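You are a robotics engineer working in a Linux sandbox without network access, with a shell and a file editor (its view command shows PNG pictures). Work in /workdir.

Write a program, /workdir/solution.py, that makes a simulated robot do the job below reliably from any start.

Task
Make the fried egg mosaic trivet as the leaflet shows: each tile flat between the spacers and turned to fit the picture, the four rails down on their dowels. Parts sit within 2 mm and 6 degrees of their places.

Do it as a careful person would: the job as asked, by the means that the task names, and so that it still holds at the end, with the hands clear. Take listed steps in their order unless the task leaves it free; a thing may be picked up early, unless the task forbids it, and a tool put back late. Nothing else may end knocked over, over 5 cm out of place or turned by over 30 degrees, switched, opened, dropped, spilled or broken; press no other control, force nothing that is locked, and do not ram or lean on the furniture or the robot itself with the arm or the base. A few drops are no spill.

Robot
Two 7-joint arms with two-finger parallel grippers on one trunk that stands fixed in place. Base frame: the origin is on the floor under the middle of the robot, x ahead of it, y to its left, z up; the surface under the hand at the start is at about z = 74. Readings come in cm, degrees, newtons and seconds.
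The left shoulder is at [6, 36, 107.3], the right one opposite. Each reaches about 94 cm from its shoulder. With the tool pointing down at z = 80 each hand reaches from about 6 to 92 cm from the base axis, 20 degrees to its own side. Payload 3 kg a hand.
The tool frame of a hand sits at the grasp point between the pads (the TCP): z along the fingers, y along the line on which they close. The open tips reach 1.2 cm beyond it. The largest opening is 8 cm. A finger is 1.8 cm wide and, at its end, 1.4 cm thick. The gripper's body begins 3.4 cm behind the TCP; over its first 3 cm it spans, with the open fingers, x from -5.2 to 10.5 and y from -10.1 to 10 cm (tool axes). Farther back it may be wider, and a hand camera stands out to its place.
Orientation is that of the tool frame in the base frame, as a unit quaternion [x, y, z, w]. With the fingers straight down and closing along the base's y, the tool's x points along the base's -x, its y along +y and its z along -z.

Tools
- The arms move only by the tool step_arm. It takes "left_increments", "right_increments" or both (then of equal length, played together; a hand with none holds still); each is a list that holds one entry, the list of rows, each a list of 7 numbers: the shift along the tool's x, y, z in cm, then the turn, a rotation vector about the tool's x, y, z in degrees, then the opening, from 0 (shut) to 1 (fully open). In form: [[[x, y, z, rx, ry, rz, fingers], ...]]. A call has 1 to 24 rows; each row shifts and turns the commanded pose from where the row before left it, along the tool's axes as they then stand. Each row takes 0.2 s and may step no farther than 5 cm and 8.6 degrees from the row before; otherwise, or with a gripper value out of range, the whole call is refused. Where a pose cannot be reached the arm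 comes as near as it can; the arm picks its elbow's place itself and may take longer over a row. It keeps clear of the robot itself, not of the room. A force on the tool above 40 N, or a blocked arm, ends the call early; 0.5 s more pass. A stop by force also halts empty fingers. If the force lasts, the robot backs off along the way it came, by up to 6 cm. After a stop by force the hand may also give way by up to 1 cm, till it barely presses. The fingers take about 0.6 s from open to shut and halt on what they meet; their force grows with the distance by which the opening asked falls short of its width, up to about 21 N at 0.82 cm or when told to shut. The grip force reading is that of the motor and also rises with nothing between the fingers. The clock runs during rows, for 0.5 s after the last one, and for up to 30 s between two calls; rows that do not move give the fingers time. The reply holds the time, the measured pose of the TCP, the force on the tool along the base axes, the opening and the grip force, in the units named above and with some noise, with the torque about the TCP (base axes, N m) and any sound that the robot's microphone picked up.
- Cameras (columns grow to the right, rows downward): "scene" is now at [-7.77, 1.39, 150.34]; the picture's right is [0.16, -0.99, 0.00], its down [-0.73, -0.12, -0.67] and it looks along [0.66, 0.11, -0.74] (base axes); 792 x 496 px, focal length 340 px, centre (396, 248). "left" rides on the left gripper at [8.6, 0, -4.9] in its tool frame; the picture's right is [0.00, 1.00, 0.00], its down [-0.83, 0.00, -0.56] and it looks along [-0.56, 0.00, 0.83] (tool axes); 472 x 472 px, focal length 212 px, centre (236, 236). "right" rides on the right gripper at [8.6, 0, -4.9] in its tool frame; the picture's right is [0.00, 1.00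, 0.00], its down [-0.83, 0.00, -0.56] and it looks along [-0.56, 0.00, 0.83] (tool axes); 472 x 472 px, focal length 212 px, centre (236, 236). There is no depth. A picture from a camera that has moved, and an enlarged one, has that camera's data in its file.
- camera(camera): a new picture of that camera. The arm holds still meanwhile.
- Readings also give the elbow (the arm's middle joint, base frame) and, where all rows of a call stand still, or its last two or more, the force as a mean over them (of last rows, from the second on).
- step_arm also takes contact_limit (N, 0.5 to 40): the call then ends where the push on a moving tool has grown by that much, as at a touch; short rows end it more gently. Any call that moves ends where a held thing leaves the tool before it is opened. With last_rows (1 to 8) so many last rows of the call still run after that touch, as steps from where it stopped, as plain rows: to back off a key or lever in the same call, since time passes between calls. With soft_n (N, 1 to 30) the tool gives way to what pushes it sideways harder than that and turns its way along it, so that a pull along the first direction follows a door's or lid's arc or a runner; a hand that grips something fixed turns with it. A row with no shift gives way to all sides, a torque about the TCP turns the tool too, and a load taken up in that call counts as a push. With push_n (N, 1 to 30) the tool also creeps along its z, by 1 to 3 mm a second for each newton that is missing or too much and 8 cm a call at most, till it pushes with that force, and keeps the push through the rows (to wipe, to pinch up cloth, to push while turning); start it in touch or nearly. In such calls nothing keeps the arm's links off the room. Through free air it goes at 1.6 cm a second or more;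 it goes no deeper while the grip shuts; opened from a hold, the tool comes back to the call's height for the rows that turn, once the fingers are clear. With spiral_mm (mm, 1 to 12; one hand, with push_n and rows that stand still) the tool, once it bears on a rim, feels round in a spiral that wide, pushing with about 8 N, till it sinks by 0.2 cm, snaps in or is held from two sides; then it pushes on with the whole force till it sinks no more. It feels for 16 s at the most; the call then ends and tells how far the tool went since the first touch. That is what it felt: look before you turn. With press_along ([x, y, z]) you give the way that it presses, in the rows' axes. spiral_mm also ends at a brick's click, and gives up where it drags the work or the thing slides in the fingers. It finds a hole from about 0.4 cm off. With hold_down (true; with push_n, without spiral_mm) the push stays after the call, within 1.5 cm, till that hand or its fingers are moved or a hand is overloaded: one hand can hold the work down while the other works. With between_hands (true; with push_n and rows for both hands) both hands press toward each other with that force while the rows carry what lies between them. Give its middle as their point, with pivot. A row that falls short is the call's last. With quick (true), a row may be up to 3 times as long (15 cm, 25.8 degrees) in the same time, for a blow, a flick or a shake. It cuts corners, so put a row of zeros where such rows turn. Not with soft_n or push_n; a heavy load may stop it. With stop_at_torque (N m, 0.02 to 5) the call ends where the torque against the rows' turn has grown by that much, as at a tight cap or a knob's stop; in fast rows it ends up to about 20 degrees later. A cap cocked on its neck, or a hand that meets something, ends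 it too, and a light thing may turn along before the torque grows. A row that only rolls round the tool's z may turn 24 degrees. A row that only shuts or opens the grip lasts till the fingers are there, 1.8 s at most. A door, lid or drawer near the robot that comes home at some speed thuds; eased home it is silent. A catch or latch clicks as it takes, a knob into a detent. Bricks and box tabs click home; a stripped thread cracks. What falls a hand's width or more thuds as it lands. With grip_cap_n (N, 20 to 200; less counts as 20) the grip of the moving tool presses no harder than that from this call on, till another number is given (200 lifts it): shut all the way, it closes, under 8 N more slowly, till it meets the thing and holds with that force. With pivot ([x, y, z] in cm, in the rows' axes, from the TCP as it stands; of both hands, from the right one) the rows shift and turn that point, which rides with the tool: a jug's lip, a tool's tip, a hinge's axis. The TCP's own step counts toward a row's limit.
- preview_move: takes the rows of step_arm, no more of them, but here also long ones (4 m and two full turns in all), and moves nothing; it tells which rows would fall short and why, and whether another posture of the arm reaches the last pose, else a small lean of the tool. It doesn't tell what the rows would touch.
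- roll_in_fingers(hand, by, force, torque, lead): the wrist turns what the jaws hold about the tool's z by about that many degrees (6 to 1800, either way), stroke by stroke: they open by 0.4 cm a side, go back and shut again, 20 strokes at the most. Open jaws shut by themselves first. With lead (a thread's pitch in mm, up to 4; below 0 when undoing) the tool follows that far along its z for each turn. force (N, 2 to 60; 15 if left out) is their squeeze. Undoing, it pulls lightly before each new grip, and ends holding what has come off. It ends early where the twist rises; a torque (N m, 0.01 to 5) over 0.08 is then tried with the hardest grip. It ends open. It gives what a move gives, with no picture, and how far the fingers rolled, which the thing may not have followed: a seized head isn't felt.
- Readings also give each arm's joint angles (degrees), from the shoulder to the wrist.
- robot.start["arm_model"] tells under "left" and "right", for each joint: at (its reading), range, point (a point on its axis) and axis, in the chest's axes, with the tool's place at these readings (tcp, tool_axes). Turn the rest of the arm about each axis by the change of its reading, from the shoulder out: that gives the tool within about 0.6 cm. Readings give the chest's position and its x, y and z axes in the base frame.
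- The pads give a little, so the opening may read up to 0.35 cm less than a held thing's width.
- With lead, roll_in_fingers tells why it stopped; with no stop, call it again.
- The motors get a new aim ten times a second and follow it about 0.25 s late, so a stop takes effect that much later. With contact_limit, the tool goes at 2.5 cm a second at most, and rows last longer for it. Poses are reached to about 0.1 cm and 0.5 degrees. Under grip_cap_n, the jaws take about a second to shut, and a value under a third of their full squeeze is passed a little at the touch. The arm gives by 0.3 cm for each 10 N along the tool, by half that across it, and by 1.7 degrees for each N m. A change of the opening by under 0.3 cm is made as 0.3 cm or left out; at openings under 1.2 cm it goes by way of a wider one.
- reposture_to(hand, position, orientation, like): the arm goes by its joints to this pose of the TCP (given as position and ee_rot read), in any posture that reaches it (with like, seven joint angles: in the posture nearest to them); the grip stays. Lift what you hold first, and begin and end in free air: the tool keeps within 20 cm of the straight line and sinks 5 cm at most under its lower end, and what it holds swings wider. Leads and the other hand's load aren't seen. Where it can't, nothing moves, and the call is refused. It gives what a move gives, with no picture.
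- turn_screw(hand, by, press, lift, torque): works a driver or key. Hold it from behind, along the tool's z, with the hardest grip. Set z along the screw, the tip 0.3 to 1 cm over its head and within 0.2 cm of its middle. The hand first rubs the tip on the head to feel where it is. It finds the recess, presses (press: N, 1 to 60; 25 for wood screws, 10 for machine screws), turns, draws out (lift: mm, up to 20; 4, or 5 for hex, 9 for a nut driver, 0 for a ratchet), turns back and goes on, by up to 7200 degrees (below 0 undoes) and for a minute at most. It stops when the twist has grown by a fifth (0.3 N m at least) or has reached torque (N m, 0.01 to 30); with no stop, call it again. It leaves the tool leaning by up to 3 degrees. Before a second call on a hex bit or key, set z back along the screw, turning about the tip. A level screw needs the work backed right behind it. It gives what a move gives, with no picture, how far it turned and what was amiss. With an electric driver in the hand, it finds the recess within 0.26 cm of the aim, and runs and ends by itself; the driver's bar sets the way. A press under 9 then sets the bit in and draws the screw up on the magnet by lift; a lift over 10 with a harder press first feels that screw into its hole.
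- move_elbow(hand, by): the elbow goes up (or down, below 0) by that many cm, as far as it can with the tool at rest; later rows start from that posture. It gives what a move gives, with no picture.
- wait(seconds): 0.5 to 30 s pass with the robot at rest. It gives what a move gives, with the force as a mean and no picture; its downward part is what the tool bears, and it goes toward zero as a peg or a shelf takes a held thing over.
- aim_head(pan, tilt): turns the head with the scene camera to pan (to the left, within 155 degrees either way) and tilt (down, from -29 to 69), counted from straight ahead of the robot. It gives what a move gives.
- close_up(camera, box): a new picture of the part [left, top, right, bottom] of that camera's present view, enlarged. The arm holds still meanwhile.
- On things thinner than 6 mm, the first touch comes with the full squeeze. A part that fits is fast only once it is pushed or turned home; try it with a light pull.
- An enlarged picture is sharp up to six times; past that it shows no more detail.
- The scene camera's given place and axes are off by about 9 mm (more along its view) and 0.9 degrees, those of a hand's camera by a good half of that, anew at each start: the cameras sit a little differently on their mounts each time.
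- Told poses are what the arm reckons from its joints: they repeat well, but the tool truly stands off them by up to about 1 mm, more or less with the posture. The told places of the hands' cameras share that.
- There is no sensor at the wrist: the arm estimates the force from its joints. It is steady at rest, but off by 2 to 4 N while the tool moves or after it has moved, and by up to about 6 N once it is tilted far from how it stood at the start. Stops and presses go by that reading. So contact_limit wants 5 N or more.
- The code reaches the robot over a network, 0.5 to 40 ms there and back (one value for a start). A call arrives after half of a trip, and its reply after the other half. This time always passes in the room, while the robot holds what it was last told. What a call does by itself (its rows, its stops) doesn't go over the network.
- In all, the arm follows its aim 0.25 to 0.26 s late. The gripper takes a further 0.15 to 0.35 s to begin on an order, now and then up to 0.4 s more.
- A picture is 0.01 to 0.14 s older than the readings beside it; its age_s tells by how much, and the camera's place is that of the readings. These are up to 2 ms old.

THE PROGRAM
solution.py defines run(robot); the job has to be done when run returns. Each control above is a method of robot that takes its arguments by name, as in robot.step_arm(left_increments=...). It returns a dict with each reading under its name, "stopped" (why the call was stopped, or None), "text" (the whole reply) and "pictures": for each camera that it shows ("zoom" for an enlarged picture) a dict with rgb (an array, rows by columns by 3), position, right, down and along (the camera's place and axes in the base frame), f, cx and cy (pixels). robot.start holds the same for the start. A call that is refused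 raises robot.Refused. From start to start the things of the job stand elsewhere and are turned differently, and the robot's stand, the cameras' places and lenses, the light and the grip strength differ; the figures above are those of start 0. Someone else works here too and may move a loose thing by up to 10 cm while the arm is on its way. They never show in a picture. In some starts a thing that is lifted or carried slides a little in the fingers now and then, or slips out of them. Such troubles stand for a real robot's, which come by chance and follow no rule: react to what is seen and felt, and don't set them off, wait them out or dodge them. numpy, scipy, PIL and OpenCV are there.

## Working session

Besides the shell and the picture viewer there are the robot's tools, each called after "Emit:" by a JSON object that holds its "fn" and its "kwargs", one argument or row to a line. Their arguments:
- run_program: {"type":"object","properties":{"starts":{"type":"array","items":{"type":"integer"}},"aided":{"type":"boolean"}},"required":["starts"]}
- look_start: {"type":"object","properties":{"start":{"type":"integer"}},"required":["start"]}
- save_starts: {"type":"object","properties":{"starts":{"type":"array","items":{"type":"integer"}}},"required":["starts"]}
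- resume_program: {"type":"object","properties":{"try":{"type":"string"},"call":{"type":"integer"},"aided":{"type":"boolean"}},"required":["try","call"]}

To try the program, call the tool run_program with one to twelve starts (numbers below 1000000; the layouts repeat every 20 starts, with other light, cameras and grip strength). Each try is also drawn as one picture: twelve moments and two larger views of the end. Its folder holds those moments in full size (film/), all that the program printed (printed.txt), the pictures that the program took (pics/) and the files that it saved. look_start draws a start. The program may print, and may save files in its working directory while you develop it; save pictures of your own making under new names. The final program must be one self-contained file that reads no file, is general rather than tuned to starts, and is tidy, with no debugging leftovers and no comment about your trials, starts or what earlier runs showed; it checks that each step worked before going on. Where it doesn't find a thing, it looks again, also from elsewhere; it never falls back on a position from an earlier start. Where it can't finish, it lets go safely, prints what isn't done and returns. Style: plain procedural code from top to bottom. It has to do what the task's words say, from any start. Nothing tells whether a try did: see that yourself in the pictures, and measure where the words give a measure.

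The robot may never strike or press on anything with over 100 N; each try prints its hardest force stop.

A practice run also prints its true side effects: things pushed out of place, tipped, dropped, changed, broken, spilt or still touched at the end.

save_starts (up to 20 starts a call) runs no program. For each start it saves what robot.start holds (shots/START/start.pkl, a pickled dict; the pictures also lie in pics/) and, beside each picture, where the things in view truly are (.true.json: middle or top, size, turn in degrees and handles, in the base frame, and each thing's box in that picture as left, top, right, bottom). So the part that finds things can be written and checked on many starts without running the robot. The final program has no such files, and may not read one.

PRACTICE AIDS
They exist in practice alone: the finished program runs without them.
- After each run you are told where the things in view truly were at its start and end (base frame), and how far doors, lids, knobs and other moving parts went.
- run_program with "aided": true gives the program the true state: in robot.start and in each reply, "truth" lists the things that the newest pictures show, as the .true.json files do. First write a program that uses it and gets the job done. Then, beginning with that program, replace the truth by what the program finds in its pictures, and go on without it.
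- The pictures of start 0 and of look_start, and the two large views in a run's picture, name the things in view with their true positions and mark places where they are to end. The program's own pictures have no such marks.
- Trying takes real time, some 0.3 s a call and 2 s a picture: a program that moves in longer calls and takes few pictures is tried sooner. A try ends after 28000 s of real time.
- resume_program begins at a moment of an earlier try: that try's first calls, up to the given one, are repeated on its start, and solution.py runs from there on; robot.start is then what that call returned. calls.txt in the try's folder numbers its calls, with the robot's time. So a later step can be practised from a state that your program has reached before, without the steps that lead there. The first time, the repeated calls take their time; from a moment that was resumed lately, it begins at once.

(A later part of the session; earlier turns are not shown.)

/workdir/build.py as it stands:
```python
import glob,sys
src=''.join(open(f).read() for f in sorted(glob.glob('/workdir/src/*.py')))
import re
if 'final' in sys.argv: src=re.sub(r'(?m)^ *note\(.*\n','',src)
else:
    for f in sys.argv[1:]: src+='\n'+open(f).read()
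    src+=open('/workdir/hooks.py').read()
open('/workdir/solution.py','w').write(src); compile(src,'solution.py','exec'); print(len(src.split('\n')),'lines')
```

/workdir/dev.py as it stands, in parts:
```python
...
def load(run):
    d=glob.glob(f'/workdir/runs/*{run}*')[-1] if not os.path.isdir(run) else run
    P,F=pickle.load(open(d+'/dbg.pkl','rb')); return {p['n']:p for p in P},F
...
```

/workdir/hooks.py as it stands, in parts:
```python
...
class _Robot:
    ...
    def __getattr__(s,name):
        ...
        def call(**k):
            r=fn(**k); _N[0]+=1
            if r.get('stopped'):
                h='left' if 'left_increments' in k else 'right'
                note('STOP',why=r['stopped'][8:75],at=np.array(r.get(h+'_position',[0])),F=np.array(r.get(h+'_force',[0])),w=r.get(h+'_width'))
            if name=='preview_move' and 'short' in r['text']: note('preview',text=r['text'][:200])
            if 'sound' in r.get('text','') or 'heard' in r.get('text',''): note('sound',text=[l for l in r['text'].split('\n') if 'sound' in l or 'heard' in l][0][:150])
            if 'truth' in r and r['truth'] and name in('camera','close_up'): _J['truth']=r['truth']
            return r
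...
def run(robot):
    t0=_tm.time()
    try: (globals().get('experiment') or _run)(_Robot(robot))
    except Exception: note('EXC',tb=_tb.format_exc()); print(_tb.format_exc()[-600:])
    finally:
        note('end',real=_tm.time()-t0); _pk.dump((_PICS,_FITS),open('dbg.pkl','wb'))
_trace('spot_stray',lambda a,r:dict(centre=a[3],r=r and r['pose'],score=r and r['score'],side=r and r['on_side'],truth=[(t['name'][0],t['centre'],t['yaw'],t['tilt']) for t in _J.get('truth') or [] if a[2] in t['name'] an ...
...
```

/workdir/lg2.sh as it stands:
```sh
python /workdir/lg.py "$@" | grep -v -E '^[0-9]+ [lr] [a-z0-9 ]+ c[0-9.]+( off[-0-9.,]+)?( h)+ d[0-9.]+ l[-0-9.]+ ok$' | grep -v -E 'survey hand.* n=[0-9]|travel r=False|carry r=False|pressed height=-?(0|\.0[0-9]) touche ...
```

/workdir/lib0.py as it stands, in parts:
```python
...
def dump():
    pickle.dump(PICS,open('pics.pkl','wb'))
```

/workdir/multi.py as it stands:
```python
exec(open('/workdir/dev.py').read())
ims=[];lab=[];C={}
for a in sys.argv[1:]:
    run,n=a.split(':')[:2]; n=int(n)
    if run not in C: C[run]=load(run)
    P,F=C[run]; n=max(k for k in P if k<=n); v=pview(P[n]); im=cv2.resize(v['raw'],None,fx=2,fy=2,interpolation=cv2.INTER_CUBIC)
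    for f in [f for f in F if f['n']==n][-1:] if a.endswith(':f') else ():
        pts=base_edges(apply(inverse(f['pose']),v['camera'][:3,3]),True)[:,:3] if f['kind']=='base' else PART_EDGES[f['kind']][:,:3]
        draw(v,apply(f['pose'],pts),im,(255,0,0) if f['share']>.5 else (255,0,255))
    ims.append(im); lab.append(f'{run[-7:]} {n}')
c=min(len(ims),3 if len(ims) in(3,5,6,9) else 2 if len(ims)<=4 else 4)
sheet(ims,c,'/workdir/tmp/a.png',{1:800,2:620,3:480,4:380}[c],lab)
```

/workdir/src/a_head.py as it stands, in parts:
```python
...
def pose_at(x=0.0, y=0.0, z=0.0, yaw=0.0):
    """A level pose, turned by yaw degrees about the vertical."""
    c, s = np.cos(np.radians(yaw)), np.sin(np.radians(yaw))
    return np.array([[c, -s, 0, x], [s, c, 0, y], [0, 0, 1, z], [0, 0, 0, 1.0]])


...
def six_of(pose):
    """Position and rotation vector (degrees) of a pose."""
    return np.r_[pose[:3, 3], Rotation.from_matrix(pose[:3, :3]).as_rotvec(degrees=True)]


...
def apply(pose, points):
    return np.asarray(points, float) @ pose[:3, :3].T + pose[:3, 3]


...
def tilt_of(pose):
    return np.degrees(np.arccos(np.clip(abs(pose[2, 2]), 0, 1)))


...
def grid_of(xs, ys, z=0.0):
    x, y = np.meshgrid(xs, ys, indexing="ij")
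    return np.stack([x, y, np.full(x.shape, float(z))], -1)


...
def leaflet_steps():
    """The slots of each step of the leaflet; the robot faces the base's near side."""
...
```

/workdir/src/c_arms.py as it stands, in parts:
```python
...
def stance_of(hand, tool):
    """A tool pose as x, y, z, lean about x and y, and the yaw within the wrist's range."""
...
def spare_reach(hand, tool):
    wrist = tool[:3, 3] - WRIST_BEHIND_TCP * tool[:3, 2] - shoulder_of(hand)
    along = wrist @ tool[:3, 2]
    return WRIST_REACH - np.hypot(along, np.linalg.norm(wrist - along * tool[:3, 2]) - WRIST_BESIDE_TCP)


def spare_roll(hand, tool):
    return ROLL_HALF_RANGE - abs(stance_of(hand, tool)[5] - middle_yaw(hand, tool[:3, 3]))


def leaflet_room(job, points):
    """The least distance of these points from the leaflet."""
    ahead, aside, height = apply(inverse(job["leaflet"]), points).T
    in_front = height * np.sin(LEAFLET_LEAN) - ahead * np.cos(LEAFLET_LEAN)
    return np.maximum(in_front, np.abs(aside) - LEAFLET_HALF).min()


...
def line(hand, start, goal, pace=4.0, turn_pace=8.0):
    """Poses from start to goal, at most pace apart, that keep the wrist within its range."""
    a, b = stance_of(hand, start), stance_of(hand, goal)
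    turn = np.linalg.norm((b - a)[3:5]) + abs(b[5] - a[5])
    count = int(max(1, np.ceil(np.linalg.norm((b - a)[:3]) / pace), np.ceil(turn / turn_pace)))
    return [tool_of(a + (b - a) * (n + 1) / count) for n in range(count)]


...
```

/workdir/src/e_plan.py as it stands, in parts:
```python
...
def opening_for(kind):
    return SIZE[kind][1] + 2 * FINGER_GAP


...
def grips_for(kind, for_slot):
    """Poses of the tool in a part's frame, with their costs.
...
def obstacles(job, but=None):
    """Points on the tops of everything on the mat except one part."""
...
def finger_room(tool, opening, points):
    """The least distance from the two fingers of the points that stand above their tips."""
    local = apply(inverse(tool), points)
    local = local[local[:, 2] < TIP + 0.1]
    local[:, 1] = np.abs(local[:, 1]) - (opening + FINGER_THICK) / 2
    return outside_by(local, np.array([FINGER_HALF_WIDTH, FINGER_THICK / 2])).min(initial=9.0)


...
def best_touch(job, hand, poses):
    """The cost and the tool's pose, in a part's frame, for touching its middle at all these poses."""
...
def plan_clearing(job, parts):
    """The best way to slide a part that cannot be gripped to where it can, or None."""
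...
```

Emit:
{"fn": "resume_program", "kwargs": {
  "try": "022_start30",
  "call": 395
}}

```text
start 30: the program ran to its end; ended at 533 s after 0 calls; force stops 0; side effects: trivet rail3 is still touched; picture: runs/023_start30/film.png
truly, at the start (base frame, cm): trivet base middle [56.8, 3.1, 75.9], turned -90.0 degrees; yolk tile middle [43.4, 26.2, 75.2], turned -91.0 degrees; edge tile middle [58.4, 18.6, 75.2], turned 177.0 degrees; edge tile middle [50.7, -12.3, 75.2], turned -94.0 degrees; corner tile middle [58.2, -12.4, 75.2], turned 3.0 degrees; frame rail middle [41.8, 3.2, 75.4], turned -90.0 degrees; yolk tile middle [50.9, 26.2, 75.2], turned -91.0 degrees; edge tile middle [65.6, -19.9, 75.2], turned -89.0 degrees; edge tile middle [56.6, 27.6, 75.2], turned 8.0 degrees; corner tile middle [58.1, -19.9, 75.2], turned 5.0 degrees; frame rail middle [70.0, 3.0, 75.4], turned -90.0 degrees; yolk tile middle [52.8, 17.3, 75.2], turned 113.0 degrees; edge tile middle [43.1, -19.8, 75.2], turned 177.0 degrees; edge tile middle [44.7, -11.0, 75.2], turned 72.0 degrees; corner tile middle [50.4, -18.4, 75.2], turned 110.0 degrees; frame rail middle [55.0, 34.6, 75.4], turned 0.0 degrees
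truly, at the end (base frame, cm): trivet base middle [56.5, 2.9, 75.9], turned -92.0 degrees; yolk tile middle [54.4, 1.0, 76.4], turned 178.0 degrees; edge tile middle [62.6, 4.7, 76.4], turned -92.0 degrees; edge tile middle [58.3, -3.1, 76.4], turned 178.0 degrees; corner tile middle [62.7, 8.7, 76.4], turned -2.0 degrees; frame rail middle [57.0, -6.1, 76.6], turned -2.0 degrees; yolk tile middle [58.6, 4.9, 76.4], turned -2.0 degrees; edge tile middle [50.6, 5.1, 76.4], turned 88.0 degrees; edge tile middle [54.3, -3.0, 76.4], turned 178.0 degrees; corner tile middle [62.2, -3.3, 76.4], turned -92.0 degrees; frame rail middle [70.0, 3.0, 75.4], turned -90.0 degrees; yolk tile middle [58.4, 0.9, 76.4], turned -93.0 degrees; edge tile middle [58.7, 8.9, 76.4], turned -2.0 degrees; edge tile middle [50.5, 1.2, 76.4], turned 88.0 degrees; corner tile middle [50.7, 9.1, 76.4], turned 88.0 degrees; frame rail middle [47.5, 2.5, 76.6], turned -92.0 degrees
left [42.16, 40.01, 104.06] [0.003, 1.0, -0.001, -0.001] [-7.7, -30.9, 1.3, 153.7, 0.9, 57.3, -7.5] [-3.1, 34.6, 138.6]
right [65.33, 2.64, 79.67] [-0.706, 0.708, 0.002, 0.001] [163.6, -98.7, -90.1, 81.6, -98.4, 88.4, -24.4] [38.3, -36.89, 102.5]
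['stopped', 'text', 'time_s', 'left_position', 'left_ee_rot', 'left_force', 'left_moment', 'left_width', 'left_grasp_force', 'left_joint angles', 'left_elbow', 'right_position', 'right_ee_rot', 'right_force', 'right_moment', 'right_width', 'right_grasp_force', 'right_joint angles', 'right_elbow', 'right hand out of reach, approached as far as the arm can', "right joints allow a turn about the tool's z of", 'chest position', 'chest axes', 'head pan, tilt', 'pictures', 'arm_model']
{'at': [15.44, -11.8, 5.87, 129.85, 1.37, 61.9, 20.54], 'range': [[-164.0, 164.0], [-99.0, 99.0], [-164.0, 164.0], [6.0, 174.0], [-164.0, 164.0], [-33.0, 179.0], [-209.0, 119.0]], 'point': [[6.0, -36.0, 0.0], [6.0, -36.0, 0.0], [-0.23, -37.72, 30.93], [7.29, -34.77, 32.61], [42.58, -21.33, 21.79], [42.58, -21.33, 21.79], [50.82, -18.25, 11.09]], 'axis': [[0.0, 0.0, 1.0], [-0.2662, 0.9639, 0.0], [-0.1971, -0.0544, 0.9789], [-0.3613, 0.9322, -0.0209], [0.826, 0.3096, -0.4711], [-0.3508, 0.9364, 0.0002], [-0.0002, 0.0002, -1.0]], 'slides': [False, False, False, False, False, False, False], 'tcp': [50.81, -18.24, 1.09], 'tool_axes': [[-1.0, -0.0001, 0.0002], [-0.0001, 1.0, 0.0002], [-0.0002, 0.0002, -1.0]]}
```

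```bash
cd /workdir && cat > solution.py <<'E'
import numpy as np
def run(robot):
    s=robot.start
    def show(t,s): print(t,round(s['time_s'],1),s['right_position'],s['right_joint angles'],s['right_elbow'],s['stopped'])
    show('start',s)
    r=robot.step_arm(right_increments=[[[0,0,-4,0,0,0,0]]*3]); show('up',r)
    r=robot.move_elbow(hand='right',by=40); show('elbow',r); print(r['text'][:300].split('\n')[0])
    for like in ([10,0,5,125,0,55,15],):
        try:
            r=robot.reposture_to(hand='right',position=r['right_position'],orientation=r['right_ee_rot'],like=like); show('repost',r); print(r['text'][:300].split('\n')[0])
        except robot.Refused as e: print('refused',e)
E
```

```text
(no output)
```

Emit:
{"fn": "resume_program", "kwargs": {
  "try": "022_start30",
  "call": 395
}}

```text
start 30: the program ran to its end; ended at 535 s after 3 calls; force stops 0; side effects: trivet rail3 is still touched; picture: runs/024_start30/film.png
truly, at the start (base frame, cm): trivet base middle [56.8, 3.1, 75.9], turned -90.0 degrees; yolk tile middle [43.4, 26.2, 75.2], turned -91.0 degrees; edge tile middle [58.4, 18.6, 75.2], turned 177.0 degrees; edge tile middle [50.7, -12.3, 75.2], turned -94.0 degrees; corner tile middle [58.2, -12.4, 75.2], turned 3.0 degrees; frame rail middle [41.8, 3.2, 75.4], turned -90.0 degrees; yolk tile middle [50.9, 26.2, 75.2], turned -91.0 degrees; edge tile middle [65.6, -19.9, 75.2], turned -89.0 degrees; edge tile middle [56.6, 27.6, 75.2], turned 8.0 degrees; corner tile middle [58.1, -19.9, 75.2], turned 5.0 degrees; frame rail middle [70.0, 3.0, 75.4], turned -90.0 degrees; yolk tile middle [52.8, 17.3, 75.2], turned 113.0 degrees; edge tile middle [43.1, -19.8, 75.2], turned 177.0 degrees; edge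 tile middle [44.7, -11.0, 75.2], turned 72.0 degrees; corner tile middle [50.4, -18.4, 75.2], turned 110.0 degrees; frame rail middle [55.0, 34.6, 75.4], turned 0.0 degrees
truly, at the end (base frame, cm): trivet base middle [56.5, 2.9, 75.9], turned -92.0 degrees; yolk tile middle [54.4, 1.0, 76.4], turned 178.0 degrees; edge tile middle [62.6, 4.7, 76.4], turned -92.0 degrees; edge tile middle [58.3, -3.1, 76.4], turned 178.0 degrees; corner tile middle [62.7, 8.7, 76.4], turned -2.0 degrees; frame rail middle [57.0, -6.1, 76.6], turned -2.0 degrees; yolk tile middle [58.6, 4.9, 76.4], turned -2.0 degrees; edge tile middle [50.6, 5.1, 76.4], turned 88.0 degrees; edge tile middle [54.3, -3.0, 76.4], turned 178.0 degrees; corner tile middle [62.2, -3.3, 76.4], turned -92.0 degrees; frame rail middle [70.0, 3.0, 75.4], turned -90.0 degrees; yolk tile middle [58.4, 0.9, 76.4], turned -93.0 degrees; edge tile middle [58.7, 8.9, 76.4], turned -2.0 degrees; edge tile middle [50.5, 1.2, 76.4], turned 88.0 degrees; corner tile middle [50.7, 9.1, 76.4], turned 88.0 degrees; frame rail middle [47.5, 2.5, 76.6], turned -92.0 degrees
start 533.1 [65.33, 2.64, 79.67] [163.6, -98.7, -90.1, 81.6, -98.4, 88.4, -24.4] [38.3, -36.89, 102.5] None
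up 534.2 [65.39, 2.67, 91.61] [163.5, -82.2, -91.4, 82.0, -81.8, 89.5, -24.4] [38.39, -37.01, 111.42] None
elbow 535.1 [65.34, 2.64, 91.7] [163.7, -78.6, -94.9, 82.2, -77.8, 86.7, -24.7] [38.18, -36.91, 112.81] None
time_s: 535.1
refused it found no way there; nothing moved
```

```bash
cd /workdir && python - <<'E'
s=open('hooks.py').read()
s=s.replace("""            r=fn(**k); _N[0]+=1
""","""            r=fn(**k); _N[0]+=1
            if 'left_joint angles' in r: _JT.append([_N[0]]+[x for h in HANDS for x in (*r[h+'_joint angles'],*r[h+'_elbow'],*r[h+'_position'])])
""").replace("_N=[0]\n","_N=[0]; _JT=[]\n").replace("_pk.dump((_PICS,_FITS),open('dbg.pkl','wb'))","_pk.dump((_PICS,_FITS),open('dbg.pkl','wb')); np.savetxt('joints.txt',_JT,fmt='%.1f')")
open('hooks.py','w').write(s)
E
python build.py
```

```text
1928 lines
```

Emit:
{"fn": "run_program", "kwargs": {
  "starts": [30,24]
}}

```text
start 30: the program ran to its end; ended at 794 s after 558 calls; force stops 0; side effects: none; picture: runs/025_start30/film.png
truly, at the start (base frame, cm): trivet base middle [56.8, 3.1, 75.9], turned -90.0 degrees; yolk tile middle [43.4, 26.2, 75.2], turned -91.0 degrees; edge tile middle [58.4, 18.6, 75.2], turned 177.0 degrees; edge tile middle [50.7, -12.3, 75.2], turned -94.0 degrees; corner tile middle [58.2, -12.4, 75.2], turned 3.0 degrees; frame rail middle [41.8, 3.2, 75.4], turned -90.0 degrees; yolk tile middle [50.9, 26.2, 75.2], turned -91.0 degrees; edge tile middle [65.6, -19.9, 75.2], turned -89.0 degrees; edge tile middle [56.6, 27.6, 75.2], turned 8.0 degrees; corner tile middle [58.1, -19.9, 75.2], turned 5.0 degrees; frame rail middle [70.0, 3.0, 75.4], turned -90.0 degrees; yolk tile middle [52.8, 17.3, 75.2], turned 113.0 degrees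; edge tile middle [43.1, -19.8, 75.2], turned 177.0 degrees; edge tile middle [44.7, -11.0, 75.2], turned 72.0 degrees; corner tile middle [50.4, -18.4, 75.2], turned 110.0 degrees; frame rail middle [55.0, 34.6, 75.4], turned 0.0 degrees
truly, at the end (base frame, cm): trivet base middle [56.5, 3.2, 75.9], turned -92.0 degrees; yolk tile middle [54.4, 1.2, 76.4], turned 178.0 degrees; edge tile middle [62.6, 4.9, 76.4], turned -92.0 degrees; edge tile middle [58.3, -2.9, 76.4], turned 178.0 degrees; corner tile middle [62.7, 9.0, 76.4], turned -2.0 degrees; frame rail middle [57.0, -5.9, 76.6], turned -2.0 degrees; yolk tile middle [58.6, 5.1, 76.4], turned -2.0 degrees; edge tile middle [50.6, 5.3, 76.4], turned 88.0 degrees; edge tile middle [54.3, -2.8, 76.4], turned 178.0 degrees; corner tile middle [62.3, -3.1, 76.4], turned -92.0 degrees; frame rail middle [65.5, 3.7, 76.6], turned 88.0 degrees; yolk tile middle [58.4, 1.1, 76.4], turned -92.0 degrees; edge tile middle [58.7, 9.1, 76.4], turned -2.0 degrees; edge tile middle [50.5, 1.3, 76.4], turned 88.0 degrees; corner tile middle [50.7, 9.3, 76.4], turned 88.0 degrees; frame rail middle [47.5, 2.6, 76.6], turned -92.0 degrees
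The trivet is finished.

start 24: the program ran to its end; ended at 947 s after 562 calls; force stops 0; side effects: none; picture: runs/025_start24/film.png
truly, at the start (base frame, cm): trivet base middle [72.4, 13.0, 75.9], turned -93.0 degrees; yolk tile middle [60.0, 36.6, 75.2], turned -93.0 degrees; edge tile middle [74.6, 28.4, 75.2], turned 174.0 degrees; edge tile middle [65.6, -2.2, 75.2], turned -97.0 degrees; corner tile middle [73.1, -2.6, 75.2], turned 1.0 degrees; frame rail middle [57.4, 13.7, 75.4], turned -93.0 degrees; yolk tile middle [67.5, 36.3, 75.2], turned -94.0 degrees; edge tile middle [80.3, -10.4, 75.2], turned -92.0 degrees; edge tile middle [75.0, 35.9, 75.2], turned -2.0 degrees; corner tile middle [72.8, -10.0, 75.2], turned 2.0 degrees; frame rail middle [85.6, 12.4, 75.4], turned -93.0 degrees; yolk tile middle [67.1, 28.8, 75.2], turned 83.0 degrees; edge tile middle [57.8, -9.3, 75.2], turned 175.0 degrees; edge tile middle [59.2, -1.1, 75.2], turned 25.0 degrees; corner tile middle [65.3, -9.7, 75.2], turned -4.0 degrees; frame rail middle [71.9, 44.6, 75.4], turned -3.0 degrees
truly, at the end (base frame, cm): trivet base middle [72.4, 13.0, 75.9], turned -93.0 degrees; yolk tile middle [70.3, 11.2, 76.4], turned 177.0 degrees; edge tile middle [78.4, 14.7, 76.4], turned -93.0 degrees; edge tile middle [70.7, 19.1, 76.4], turned -3.0 degrees; corner tile middle [66.7, 19.3, 76.4], turned 87.0 degrees; frame rail middle [57.4, 13.7, 75.4], turned -93.0 degrees; yolk tile middle [70.5, 15.1, 76.4], turned 87.0 degrees; edge tile middle [70.1, 7.1, 76.4], turned 177.0 degrees; edge tile middle [74.7, 18.9, 76.4], turned -3.0 degrees; corner tile middle [78.7, 18.7, 76.4], turned -3.0 degrees; frame rail middle [85.6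, 12.4, 75.4], turned -93.0 degrees; yolk tile middle [74.4, 14.9, 76.4], turned -3.0 degrees; edge tile middle [74.1, 6.9, 76.4], turned 177.0 degrees; edge tile middle [66.3, 11.3, 76.4], turned 87.0 degrees; corner tile middle [66.1, 7.3, 76.4], turned 178.0 degrees; frame rail middle [71.9, 44.6, 75.4], turned -3.0 degrees
Not in place: far right corner tile, near rail, right rail, far rail, left rail.
```

```bash
cd /workdir && sh lg2.sh '025_*' | cut -c1-170 | head -90; python - <<'E'
import numpy as np, cv2
im=np.full((4*250,1300,3),255,np.uint8)
cols=[(255,0,0),(0,160,0),(0,0,255),(0,0,0)]
for r,(run,h) in enumerate([(a,b) for a in('025_start30','025_start24') for b in (0,1)]):
    J=np.loadtxt(f'runs/{run}/joints.txt'); n=J[:,0]; q=J[:,1+13*h:14+13*h]
    y0=r*250+125
    for v in(-164,0,164): cv2.line(im,(0,int(y0-v*.7)),(1300,int(y0-v*.7)),(200,200,200))
    for c,val in zip(cols,(q[:,0],q[:,1],q[:,2],(q[:,9]-107)*4)):
        cv2.polylines(im,[np.c_[n*2.2,y0-val*.7].astype(np.int32)],False,c)
    cv2.putText(im,f'{run} {"LR"[h]} j1 red j2 green j3 blue elbow z black; min elbow {q[:,9].min()}',(5,y0-100),0,.5,(0,0,0))
for n in range(0,600,50): cv2.putText(im,str(n),(int(n*2.2),995),0,.4,(0,0,0))
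cv2.imwrite('tmp/j.png',im[...,::-1])
E
```

```text
== 025_start24
    30 get_ready r=True leaflet=[95.39 7.96 -1.40 0 0 9.00] kinds=cccceeeeeeeerrrryyyy
85 l far right yolk c7.77
    86 plan_relay hand=left to=[67.23 29.22 -.30 0 0 87.19] part=[82.94 33.85] grip=[.70 0 .55 0 0 180] cost=7.22
 h d.56 l.53 ok
239 r right edge 2 c7.61
    240 plan_relay hand=right to=[65.62 -2.70 -.30 0 0 87.18] part=[80.27 -10.23] grip=[0 0 .55 0 0 -90] cost=7.43
 h d.47 l.43 ok
    298 plan_direct r=None
    301 plan_relay hand=right to=[69.63 -2.94 -.30 0 0 -92.82] part=[72.80 -10.05] grip=[0 0 .55 0 0 90] cost=5.54
317 l far left corner c4.58 off0,-.70 h d.47 l.47 SLOT[.01 -.01 -.14 -.26 .37 -.44] share=1.00 face=.82
    334 plan_direct r=None
    334 plan_relay r=None
    334 plan_rescue r=None
    334 plan_clearing r=(left, [81.04 -.96 -.34 .04 .02 105.08], [-7.72 -2.08], 21.57)
    338 slid z=-1.19 F=[5.30 2.10 10.90]
    344 spot_stray centre=[73.31 -3.05] r=None score=None side=None truth=()
    346 spot_stray centre=[73.31 -3.05] r=[79.17 -1.62 -.58 1.91 -.79 104.91] score=.51 side=False truth=()
    346 spot_stray centre=[73.31 -3.05] r=None score=None side=None truth=()
    348 spot_stray centre=[73.31 -3.05] r=None score=None side=None truth=()
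    348 spot_stray centre=[73.31 -3.05] r=None score=None side=None truth=()
    348 spot_stray centre=[73.31 -3.05] r=[79.17 -1.61 -.59 2.58 -1.59 105.35] score=.46 side=False truth=()
    348 plan_direct r=None
    351 plan_relay hand=right to=[69.65 -2.88 -.30 0 0 -137.77] part=[79.17 -1.62] grip=[0 .92 .69 -7.85 -7.85 -89.75] cost=13.06
    353 sight_part r=None
    353 take r=False
    358 spot_stray centre=[79.17 -1.62] r=None score=None side=None truth=()
    360 spot_stray centre=[79.17 -1.62] r=None score=None side=None truth=()
    360 spot_stray centre=[79.17 -1.62] r=None score=None side=None truth=()
    362 spot_stray centre=[79.17 -1.62] r=None score=None side=None truth=()
    362 spot_stray centre=[79.17 -1.62] r=None score=None side=None truth=()
    362 spot_stray centre=[79.17 -1.62] r=None score=None side=None truth=()
    362 plan_direct r=None
    362 plan_relay r=None
    362 plan_rescue r=None
    362 plan_clearing r=None
    400 spot_stray centre=[65.50 20.04] r=None score=None side=None truth=()
    404 spot_stray centre=[79.42 19.97] r=None score=None side=None truth=()
    408 spot_stray centre=[72.40 32.96] r=None score=None side=None truth=()
    414 spot_stray centre=[65.40 5.96] r=None score=None side=None truth=()
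    414 search_mat kind=corner missing=0
    414 plan_direct r=None
    415 plan_relay hand=right to=[69.69 -2.78 -.30 0 0 -137.81] part=[78.88 -1.75] grip=[0 .22 .69 -7.85 -7.85 -89.75] cost=11.15
    417 sight_part r=None
    417 take r=False
    422 spot_stray centre=[78.88 -1.75] r=None score=None side=None truth=()
    424 spot_stray centre=[78.88 -1.75] r=None score=None side=None truth=()
    424 spot_stray centre=[78.88 -1.75] r=None score=None side=None truth=()
    426 spot_stray centre=[78.88 -1.75] r=None score=None side=None truth=()
    426 spot_stray centre=[78.88 -1.75] r=None score=None side=None truth=()
    426 spot_stray centre=[78.88 -1.75] r=None score=None side=None truth=()
    426 plan_direct r=None
    426 plan_relay r=None
    426 plan_rescue r=None
    426 plan_clearing r=None
    464 spot_stray centre=[65.45 20.05] r=None score=None side=None truth=()
    468 spot_stray centre=[79.42 19.98] r=None score=None side=None truth=()
    472 spot_stray centre=[72.40 32.98] r=None score=None side=None truth=()
    478 spot_stray centre=[65.40 5.98] r=None score=None side=None truth=()
    482 spot_stray centre=[79.46 6.08] r=None score=None side=None truth=()
    486 spot_stray centre=[72.44 -6.91] r=None score=None side=None truth=()
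    486 search_mat kind=corner missing=0
    486 plan_direct r=None
    487 plan_relay hand=right to=[69.65 -2.79 -.30 0 0 -137.84] part=[78.96 -1.41] grip=[0 .92 .69 -7.85 7.85 89.75] cost=13.21
    490 sight_part r=None
    490 take r=False
    496 spot_stray centre=[78.96 -1.41] r=None score=None side=None truth=()
    498 spot_stray centre=[78.96 -1.41] r=None score=None side=None truth=()
    498 spot_stray centre=[78.96 -1.41] r=None score=None side=None truth=()
    500 spot_stray centre=[78.96 -1.41] r=None score=None side=None truth=()
    500 spot_stray centre=[78.96 -1.41] r=None score=None side=None truth=()
    500 spot_stray centre=[78.96 -1.41] r=None score=None side=None truth=()
    500 plan_direct r=None
    500 plan_relay r=None
    500 plan_rescue r=None
    500 plan_clearing r=None
    538 spot_stray centre=[65.46 20.03] r=None score=None side=None truth=()
    542 spot_stray centre=[79.42 19.94] r=None score=None side=None truth=()
    546 spot_stray centre=[72.38 32.95] r=None score=None side=None truth=()
    552 spot_stray centre=[65.38 5.95] r=None score=None side=None truth=()
    556 spot_stray centre=[79.44 6.07] r=None score=None side=None truth=()
    560 spot_stray centre=[72.48 -6.93] r=None score=None side=None truth=()
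    560 search_mat kind=corner missing=1
    560 plan_direct r=None
    560 plan_relay r=None
    560 plan_rescue r=None
    560 plan_clearing r=None
    562 end real=1194.45
== 025_start30
    30 get_ready r=True leaflet=[74.75 -7.37 -1.40 0 0 -3.00] kinds=cccceeeeeeeerrrryyyy
```

View /workdir/tmp/j.png

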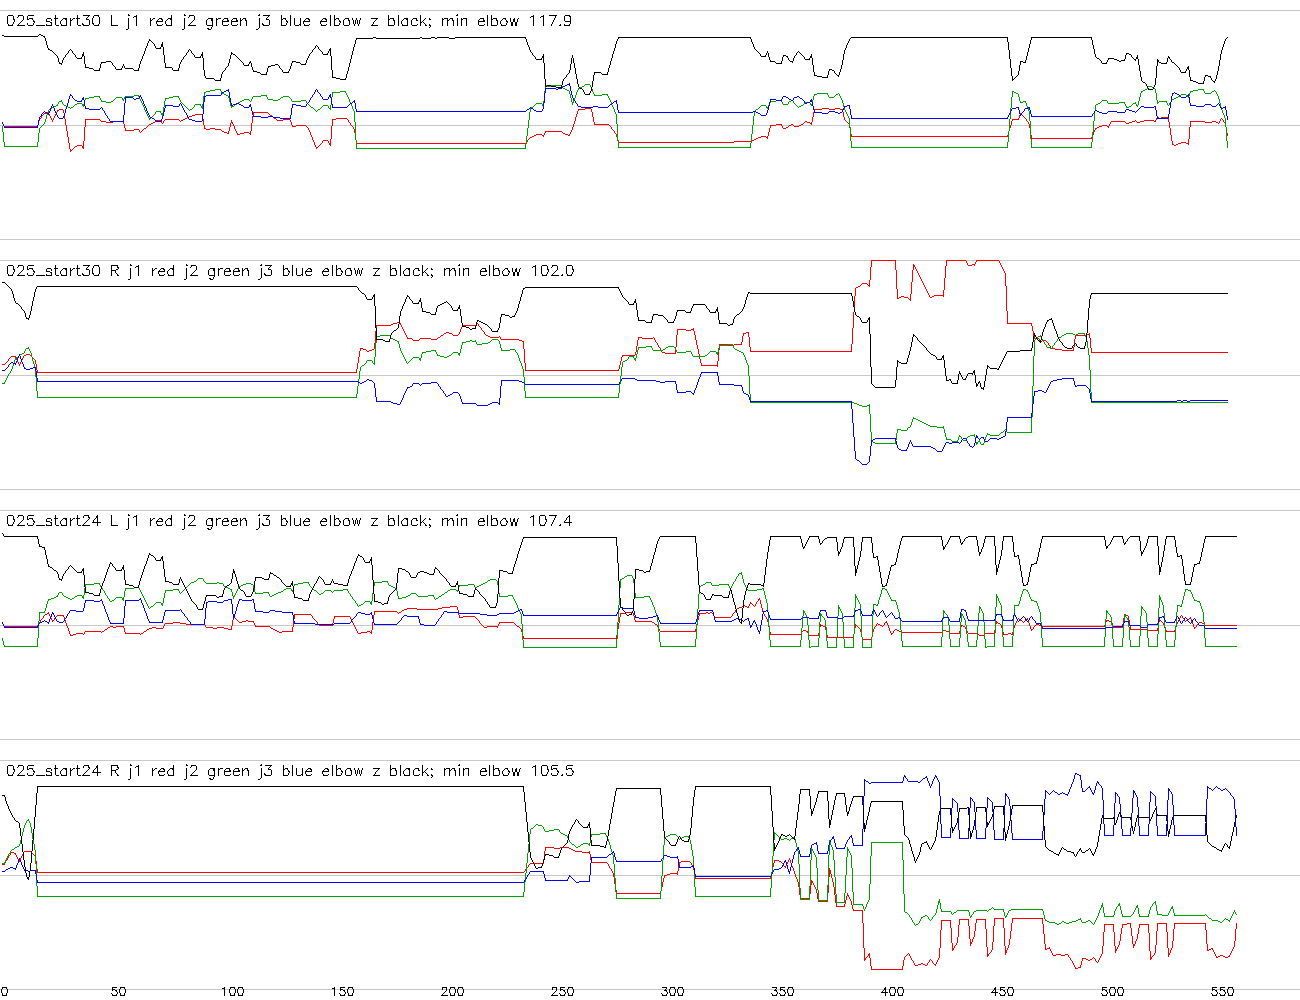

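```bash
cd /workdir && python multi.py 025_start24:342 025_start24:344 025_start24:353 025_start24:356 025_start24:358 025_start24:490
```

```text
(no output)
```

View /workdir/tmp/a.png

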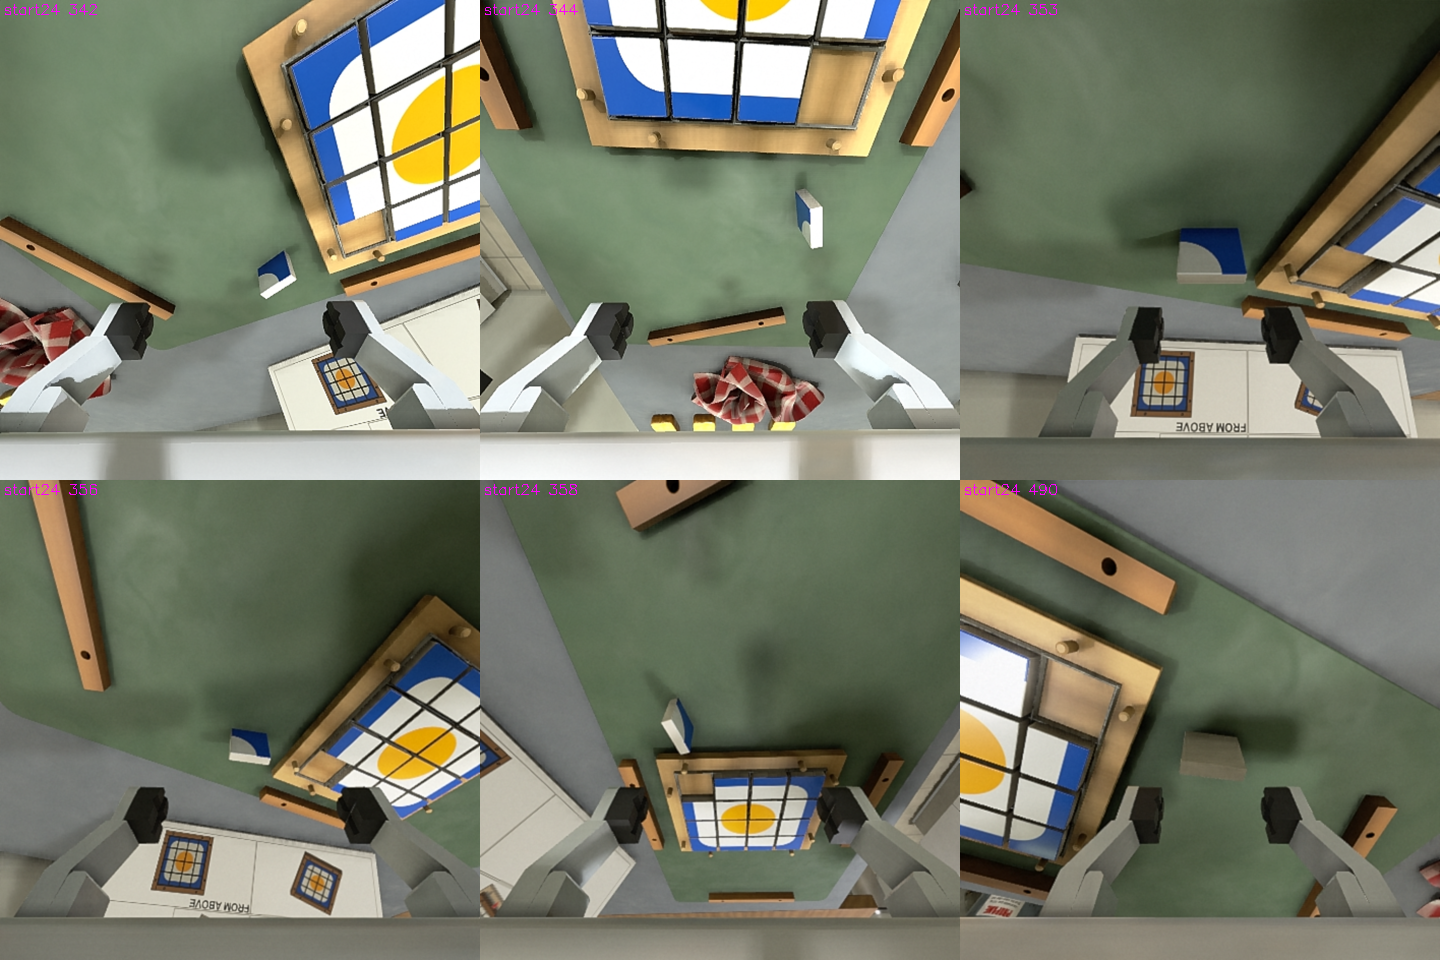

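```bash
cd /workdir && cat > t_state.py <<'E'
from t_plan import *
def state(run,n):
    P,F=load('/workdir/runs/'+run); ns=sorted(P)
    job={"steps": leaflet_steps(), "loose": []}
    for k in [k for k in ns if k<=n]:
        p=P[k]; job[p['hand']]=dict(p['arm'],setbacks=[]); job['base']=p['base']; job['leaflet']=p['leaflet']; job['loose']=p['loose']; filled=p['filled']
    job['mat']=P[ns[1]]['base']@pose_at(MAT_SHIFT)
    for st in job['steps']:
        for s in st: s['filled']=s['name'] in filled
    return job,P
if __name__=='__main__':
    job,P=state('025_start24',334)
    part=[p for p in job['loose'] if p['kind']=='corner'][0]; print(six_of(part['pose']))
    pts=obstacles(job,part)
    for hand in HANDS:
        for grip,cost in grips_for('corner',False):
            tool=part['pose']@grip; hull=apply(tool,HAND_HULL)
            v=(spare_reach(hand,tool),spare_roll(hand,tool)-tilt_of(tool),leaflet_room(job,hull),hull[:,2].min(),finger_room(tool,opening_for('corner'),pts))
            if v[0]>-1 and v[1]>0: print(hand,stance_of(hand,tool).round(1),cost,np.round(v,2))
    r=dev.plan_clearing(job,[part]); c,t=dev.best_touch(job,r['hand'],r['way']); tool=r['way'][0]@t
    tips=apply(tool,grid_of((-.9,.9),(-1.4,1.4),TIP)).reshape(-1,3); print(stance_of(r['hand'],tool).round(1),(tips-r['way'][0][:3,3]).round(2))
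E
python t_state.py
```

```text
[ 73.3129438   -3.04652314  -0.34189888   0.           0.         105.08176715]
left [  73.3   -3.     0.2   -0.     0.  -164.9] 0.0 [ 2.1  74.2  13.61  3.61  1.96]
left [  73.3   -3.     0.4   -0.     0.  -164.9] 1.0 [ 2.14 74.2  13.72  3.83  1.96]
left [  73.3   -3.     0.7   -0.     0.  -164.9] 6.0 [ 2.17 74.2  13.83  4.06  1.96]
left [  73.5   -3.     0.3   -2.6    9.7 -164.9] 3.0 [-0.54 64.09 12.18  1.87  1.96]
left [  73.1   -3.1    0.3    2.6   -9.7 -164.9] 3.0 [ 4.45 64.31 15.4   2.79  1.96]
left [  72.9   -3.2    0.4    5.2  -19.3 -164.9] 6.0 [ 6.4  54.42 17.34  1.86  2.13]
left [  74.    -2.9    0.2   -0.     0.  -164.9] 1.0499999999999998 [ 1.61 73.84 13.01  3.61  1.78]
left [  74.    -2.9    0.4   -0.     0.  -164.9] 2.05 [ 1.65 73.84 13.12  3.83  1.78]
left [  74.    -2.9    0.7   -0.     0.  -164.9] 7.05 [ 1.68 73.84 13.23  4.06  1.78]
left [  73.8   -2.9    0.3    2.6   -9.7 -164.9] 4.05 [ 3.98 63.95 14.79  2.79  1.78]
left [  73.6   -3.     0.4    5.2  -19.3 -164.9] 7.05 [ 5.95 54.06 16.73  1.86  1.96]
left [  72.6   -3.2    0.2   -0.     0.  -164.9] 1.0499999999999998 [ 2.59 74.57 14.21  3.61  2.13]
left [  72.6   -3.2    0.4   -0.     0.  -164.9] 2.05 [ 2.62 74.57 14.32  3.83  2.13]
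left [  72.6   -3.2    0.7   -0.     0.  -164.9] 7.05 [ 2.66 74.57 14.44  4.06  2.13]
left [  72.8   -3.2    0.3   -2.6    9.7 -164.9] 4.05 [-0.04 64.45 12.79  1.87  2.13]
left [  72.4   -3.3    0.3    2.6   -9.7 -164.9] 4.05 [ 4.92 64.68 16.    2.79  2.13]
left [  72.2   -3.3    0.4    5.2  -19.3 -164.9] 7.05 [ 6.85 54.79 17.94  1.86  2.47]
left [ 73.3  -3.    0.2  -0.   -0.  -74.9] 0.0 [  2.1  163.8   13.89   3.61   3.39]
left [ 73.3  -3.    0.4  -0.   -0.  -74.9] 1.0 [  2.14 163.8   14.     3.83   3.39]
left [ 73.3  -3.    0.7  -0.   -0.  -74.9] 6.0 [  2.17 163.8   14.11   4.06   3.39]
left [ 73.3  -2.8   0.3  -9.7  -2.6 -74.9] 3.0 [  4.47 153.91  14.29   1.87   3.26]
left [ 73.4  -3.3   0.3   9.7   2.6 -74.9] 3.0 [ -0.56 153.69  13.58   2.79   3.48]
left [ 73.2  -2.6   0.4 -19.3  -5.2 -74.9] 6.0 [  6.43 143.98  14.07   0.05   3.04]
left [ 73.1  -2.4   0.2  -0.   -0.  -74.9] 1.0499999999999998 [  2.59 163.83  13.95   3.61   2.86]
left [ 73.1  -2.4   0.4  -0.   -0.  -74.9] 2.05 [  2.63 163.83  14.06   3.83   2.86]
left [ 73.1  -2.4   0.7  -0.   -0.  -74.9] 7.05 [  2.66 163.83  14.18   4.06   2.86]
left [ 73.1  -2.2   0.3  -9.7  -2.6 -74.9] 4.05 [  4.94 153.72  14.35   1.87   2.73]
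left [ 73.2  -2.6   0.3   9.7   2.6 -74.9] 4.05 [ -0.05 153.95  13.65   2.79   2.95]
left [ 73.   -2.    0.4 -19.3  -5.2 -74.9] 7.05 [  6.89 143.61  14.14   0.05   2.54]
left [ 73.5  -3.7   0.2  -0.   -0.  -74.9] 1.0499999999999998 [  1.61 163.44  13.82   3.61   3.92]
left [ 73.5  -3.7   0.4  -0.   -0.  -74.9] 2.05 [  1.64 163.44  13.93   3.83   3.92]
left [ 73.5  -3.7   0.7  -0.   -0.  -74.9] 7.05 [  1.68 163.44  14.05   4.06   3.92]
left [ 73.4  -3.5   0.3  -9.7  -2.6 -74.9] 4.05 [  4.   153.55  14.22   1.87   3.79]
left [ 73.4  -3.3   0.4 -19.3  -5.2 -74.9] 7.05 [  5.97 143.66  14.01   0.05   3.54]
left [73.3 -3.   0.2  0.  -0.  15.1] 0.0 [ 2.1  73.8  18.04  3.61  1.96]
left [73.3 -3.   0.4  0.  -0.  15.1] 1.0 [ 2.14 73.8  18.15  3.83  1.96]
left [73.3 -3.   0.7  0.  -0.  15.1] 6.0 [ 2.17 73.8  18.26  4.06  1.96]
left [73.1 -3.1  0.3  2.6 -9.7 15.1] 3.0 [ 4.45 63.69 19.29  1.87  1.96]
left [73.5 -3.   0.3 -2.6  9.7 15.1] 3.0 [-0.54 63.91 17.    2.79  1.96]
left [ 72.9  -3.2   0.4   5.2 -19.3  15.1] 6.0 [ 6.4  53.58 20.58  0.05  2.13]
left [72.6 -3.2  0.2  0.  -0.  15.1] 1.0499999999999998 [ 2.59 73.43 18.64  3.61  2.13]
left [72.6 -3.2  0.4  0.  -0.  15.1] 2.05 [ 2.62 73.43 18.75  3.83  2.13]
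left [72.6 -3.2  0.7  0.  -0.  15.1] 7.05 [ 2.66 73.43 18.86  4.06  2.13]
left [72.4 -3.3  0.3  2.6 -9.7 15.1] 4.05 [ 4.92 63.32 19.9   1.87  2.13]
left [72.8 -3.2  0.3 -2.6  9.7 15.1] 4.05 [-0.04 63.55 17.6   2.79  2.13]
left [ 72.2  -3.3   0.4   5.2 -19.3  15.1] 7.05 [ 6.85 53.21 21.18  0.05  2.47]
left [74.  -2.9  0.2  0.  -0.  15.1] 1.0499999999999998 [ 1.61 74.16 17.43  3.61  1.78]
left [74.  -2.9  0.4  0.  -0.  15.1] 2.05 [ 1.65 74.16 17.54  3.83  1.78]
left [74.  -2.9  0.7  0.  -0.  15.1] 7.05 [ 1.68 74.16 17.66  4.06  1.78]
left [73.8 -2.9  0.3  2.6 -9.7 15.1] 4.05 [ 3.98 64.05 18.69  1.87  1.78]
left [ 73.6  -3.    0.4   5.2 -19.3  15.1] 7.05 [ 5.95 53.94 19.98  0.05  1.96]
right [ 73.3  -3.    0.2   0.    0.  105.1] 0.0 [  4.94 130.    13.89   3.61   3.39]
right [ 73.3  -3.    0.4   0.    0.  105.1] 1.0 [  4.98 130.    14.     3.83   3.39]
right [ 73.3  -3.    0.7   0.    0.  105.1] 6.0 [  5.01 130.    14.11   4.06   3.39]
right [ 73.4  -3.3   0.3   9.7   2.6 105.1] 3.0 [  5.51 119.84  13.58   1.87   3.48]
right [ 73.3  -2.8   0.3  -9.7  -2.6 105.1] 3.0 [  4.16 120.17  14.29   2.79   3.26]
right [ 73.4  -3.5   0.4  19.3   5.2 105.1] 6.0 [  5.79 109.68  13.23   0.05   4.23]
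right [ 73.2  -2.6   0.4 -19.3  -5.2 105.1] 6.0 [  3.11 110.32  14.07   1.86   3.04]
right [ 73.5  -3.7   0.2   0.    0.  105.1] 1.0499999999999998 [  5.07 129.48  13.82   3.61   3.92]
right [ 73.5  -3.7   0.4   0.    0.  105.1] 2.05 [  5.1  129.48  13.93   3.83   3.92]
right [ 73.5  -3.7   0.7   0.    0.  105.1] 7.05 [  5.14 129.48  14.05   4.06   3.92]
right [ 73.6  -3.9   0.3   9.7   2.6 105.1] 4.05 [  5.6  119.31  13.52   1.87   4.  ]
right [ 73.4  -3.5   0.3  -9.7  -2.6 105.1] 4.05 [  4.32 119.64  14.22   2.79   3.79]
right [ 73.6  -4.1   0.4  19.3   5.2 105.1] 7.05 [  5.86 109.15  13.17   0.05   9.  ]
right [ 73.4  -3.3   0.4 -19.3  -5.2 105.1] 7.05 [  3.31 109.8   14.01   1.86   3.54]
right [ 73.1  -2.4   0.2   0.    0.  105.1] 1.0499999999999998 [  4.81 130.53  13.95   3.61   2.86]
right [ 73.1  -2.4   0.4   0.    0.  105.1] 2.05 [  4.84 130.53  14.06   3.83   2.86]
right [ 73.1  -2.4   0.7   0.    0.  105.1] 7.05 [  4.88 130.53  14.18   4.06   2.86]
right [ 73.2  -2.6   0.3   9.7   2.6 105.1] 4.05 [  5.4  120.36  13.65   1.87   2.95]
right [ 73.1  -2.2   0.3  -9.7  -2.6 105.1] 4.05 [  3.99 120.69  14.35   2.79   2.73]
right [ 73.2  -2.8   0.4  19.3   5.2 105.1] 7.05 [  5.72 110.21  13.29   0.05   3.57]
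right [ 73.   -2.    0.4 -19.3  -5.2 105.1] 7.05 [  2.92 110.85  14.14   1.86   2.54]
right [ 73.3  -3.    0.2  -0.    0.  195.1] 0.0 [ 4.94 40.   13.61  3.61  1.96]
right [ 73.3  -3.    0.4  -0.    0.  195.1] 1.0 [ 4.98 40.   13.72  3.83  1.96]
right [ 73.3  -3.    0.7  -0.    0.  195.1] 6.0 [ 5.01 40.   13.83  4.06  1.96]
right [ 73.5  -3.    0.3  -2.6   9.7 195.1] 3.0 [ 1.3  29.97 12.18  1.87  1.96]
right [ 73.1  -3.1   0.3   2.6  -9.7 195.1] 3.0 [ 8.21 30.03 15.4   2.79  1.96]
right [ 72.9  -3.2   0.4   5.2 -19.3 195.1] 6.0 [10.89 20.07 17.34  1.86  2.13]
right [ 74.   -2.9   0.2  -0.    0.  195.1] 1.0499999999999998 [ 4.26 39.9  13.01  3.61  1.78]
right [ 74.   -2.9   0.4  -0.    0.  195.1] 2.05 [ 4.3  39.9  13.12  3.83  1.78]
right [ 74.   -2.9   0.7  -0.    0.  195.1] 7.05 [ 4.33 39.9  13.23  4.06  1.78]
right [ 74.2  -2.8   0.3  -2.6   9.7 195.1] 4.05 [ 0.61 29.87 11.58  1.87  1.78]
right [ 73.8  -2.9   0.3   2.6  -9.7 195.1] 4.05 [ 7.54 29.93 14.79  2.79  1.78]
right [ 73.6  -3.    0.4   5.2 -19.3 195.1] 7.05 [10.23 19.96 16.73  1.86  1.96]
right [ 72.6  -3.2   0.2  -0.    0.  195.1] 1.0499999999999998 [ 5.62 40.11 14.21  3.61  2.13]
right [ 72.6  -3.2   0.4  -0.    0.  195.1] 2.05 [ 5.66 40.11 14.32  3.83  2.13]
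right [ 72.6  -3.2   0.7  -0.    0.  195.1] 7.05 [ 5.69 40.11 14.44  4.06  2.13]
right [ 72.8  -3.2   0.3  -2.6   9.7 195.1] 4.05 [ 1.98 30.07 12.79  1.87  2.13]
right [ 72.4  -3.3   0.3   2.6  -9.7 195.1] 4.05 [ 8.88 30.14 16.    2.79  2.13]
right [ 72.2  -3.3   0.4   5.2 -19.3 195.1] 7.05 [11.56 20.17 17.94  1.86  2.47]
right [ 73.3  -3.    0.2  -0.   -0.  -74.9] 0.0 [ 4.94 18.   13.89  3.61  3.39]
right [ 73.3  -3.    0.4  -0.   -0.  -74.9] 1.0 [ 4.98 18.   14.    3.83  3.39]
right [ 73.3  -3.    0.7  -0.   -0.  -74.9] 6.0 [ 5.01 18.   14.11  4.06  3.39]
right [ 73.3  -2.8   0.3  -9.7  -2.6 -74.9] 3.0 [ 4.16  7.83 14.29  1.87  3.26]
right [ 73.4  -3.3   0.3   9.7   2.6 -74.9] 3.0 [ 5.51  8.16 13.58  2.79  3.48]
right [ 73.1  -2.4   0.2  -0.   -0.  -74.9] 1.0499999999999998 [ 4.81 17.47 13.95  3.61  2.86]
right [ 73.1  -2.4   0.4  -0.   -0.  -74.9] 2.05 [ 4.84 17.47 14.06  3.83  2.86]
right [ 73.1  -2.4   0.7  -0.   -0.  -74.9] 7.05 [ 4.88 17.47 14.18  4.06  2.86]
right [ 73.1  -2.2   0.3  -9.7  -2.6 -74.9] 4.05 [ 3.99  7.31 14.35  1.87  2.73]
right [ 73.2  -2.6   0.3   9.7   2.6 -74.9] 4.05 [ 5.4   7.64 13.65  2.79  2.95]
right [ 73.5  -3.7   0.2  -0.   -0.  -74.9] 1.0499999999999998 [ 5.07 18.52 13.82  3.61  3.92]
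right [ 73.5  -3.7   0.4  -0.   -0.  -74.9] 2.05 [ 5.1  18.52 13.93  3.83  3.92]
right [ 73.5  -3.7   0.7  -0.   -0.  -74.9] 7.05 [ 5.14 18.52 14.05  4.06  3.92]
right [ 73.4  -3.5   0.3  -9.7  -2.6 -74.9] 4.05 [ 4.32  8.36 14.22  1.87  3.79]
right [ 73.6  -3.9   0.3   9.7   2.6 -74.9] 4.05 [ 5.6   8.69 13.52  2.79  4.  ]
right [73.3 -3.   0.2  0.  -0.  15.1] 0.0 [  4.94 108.    18.04   3.61   1.96]
right [73.3 -3.   0.4  0.  -0.  15.1] 1.0 [  4.98 108.    18.15   3.83   1.96]
right [73.3 -3.   0.7  0.  -0.  15.1] 6.0 [  5.01 108.    18.26   4.06   1.96]
right [73.1 -3.1  0.3  2.6 -9.7 15.1] 3.0 [ 8.21 97.97 19.29  1.87  1.96]
right [73.5 -3.   0.3 -2.6  9.7 15.1] 3.0 [ 1.3  98.03 17.    2.79  1.96]
right [ 72.9  -3.2   0.4   5.2 -19.3  15.1] 6.0 [10.89 87.93 20.58  0.05  2.13]
right [72.6 -3.2  0.2  0.  -0.  15.1] 1.0499999999999998 [  5.62 107.89  18.64   3.61   2.13]
right [72.6 -3.2  0.4  0.  -0.  15.1] 2.05 [  5.66 107.89  18.75   3.83   2.13]
right [72.6 -3.2  0.7  0.  -0.  15.1] 7.05 [  5.69 107.89  18.86   4.06   2.13]
right [72.4 -3.3  0.3  2.6 -9.7 15.1] 4.05 [ 8.88 97.86 19.9   1.87  2.13]
right [72.8 -3.2  0.3 -2.6  9.7 15.1] 4.05 [ 1.98 97.93 17.6   2.79  2.13]
right [ 72.2  -3.3   0.4   5.2 -19.3  15.1] 7.05 [11.56 87.83 21.18  0.05  2.47]
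right [74.  -2.9  0.2  0.  -0.  15.1] 1.0499999999999998 [  4.26 108.1   17.43   3.61   1.78]
right [74.  -2.9  0.4  0.  -0.  15.1] 2.05 [  4.3  108.1   17.54   3.83   1.78]
right [74.  -2.9  0.7  0.  -0.  15.1] 7.05 [  4.33 108.1   17.66   4.06   1.78]
right [73.8 -2.9  0.3  2.6 -9.7 15.1] 4.05 [ 7.54 98.07 18.69  1.87  1.78]
right [74.2 -2.8  0.3 -2.6  9.7 15.1] 4.05 [ 0.61 98.13 16.4   2.79  1.78]
right [ 73.6  -3.    0.4   5.2 -19.3  15.1] 7.05 [10.23 88.04 19.98  0.05  1.96]
[73.3 -3.   0.9  0.  -0.  15.1] [[ 1.23 -1.12  0.  ]
 [ 0.5   1.59  0.  ]
 [-0.5  -1.59  0.  ]
 [-1.23  1.12  0.  ]]
```

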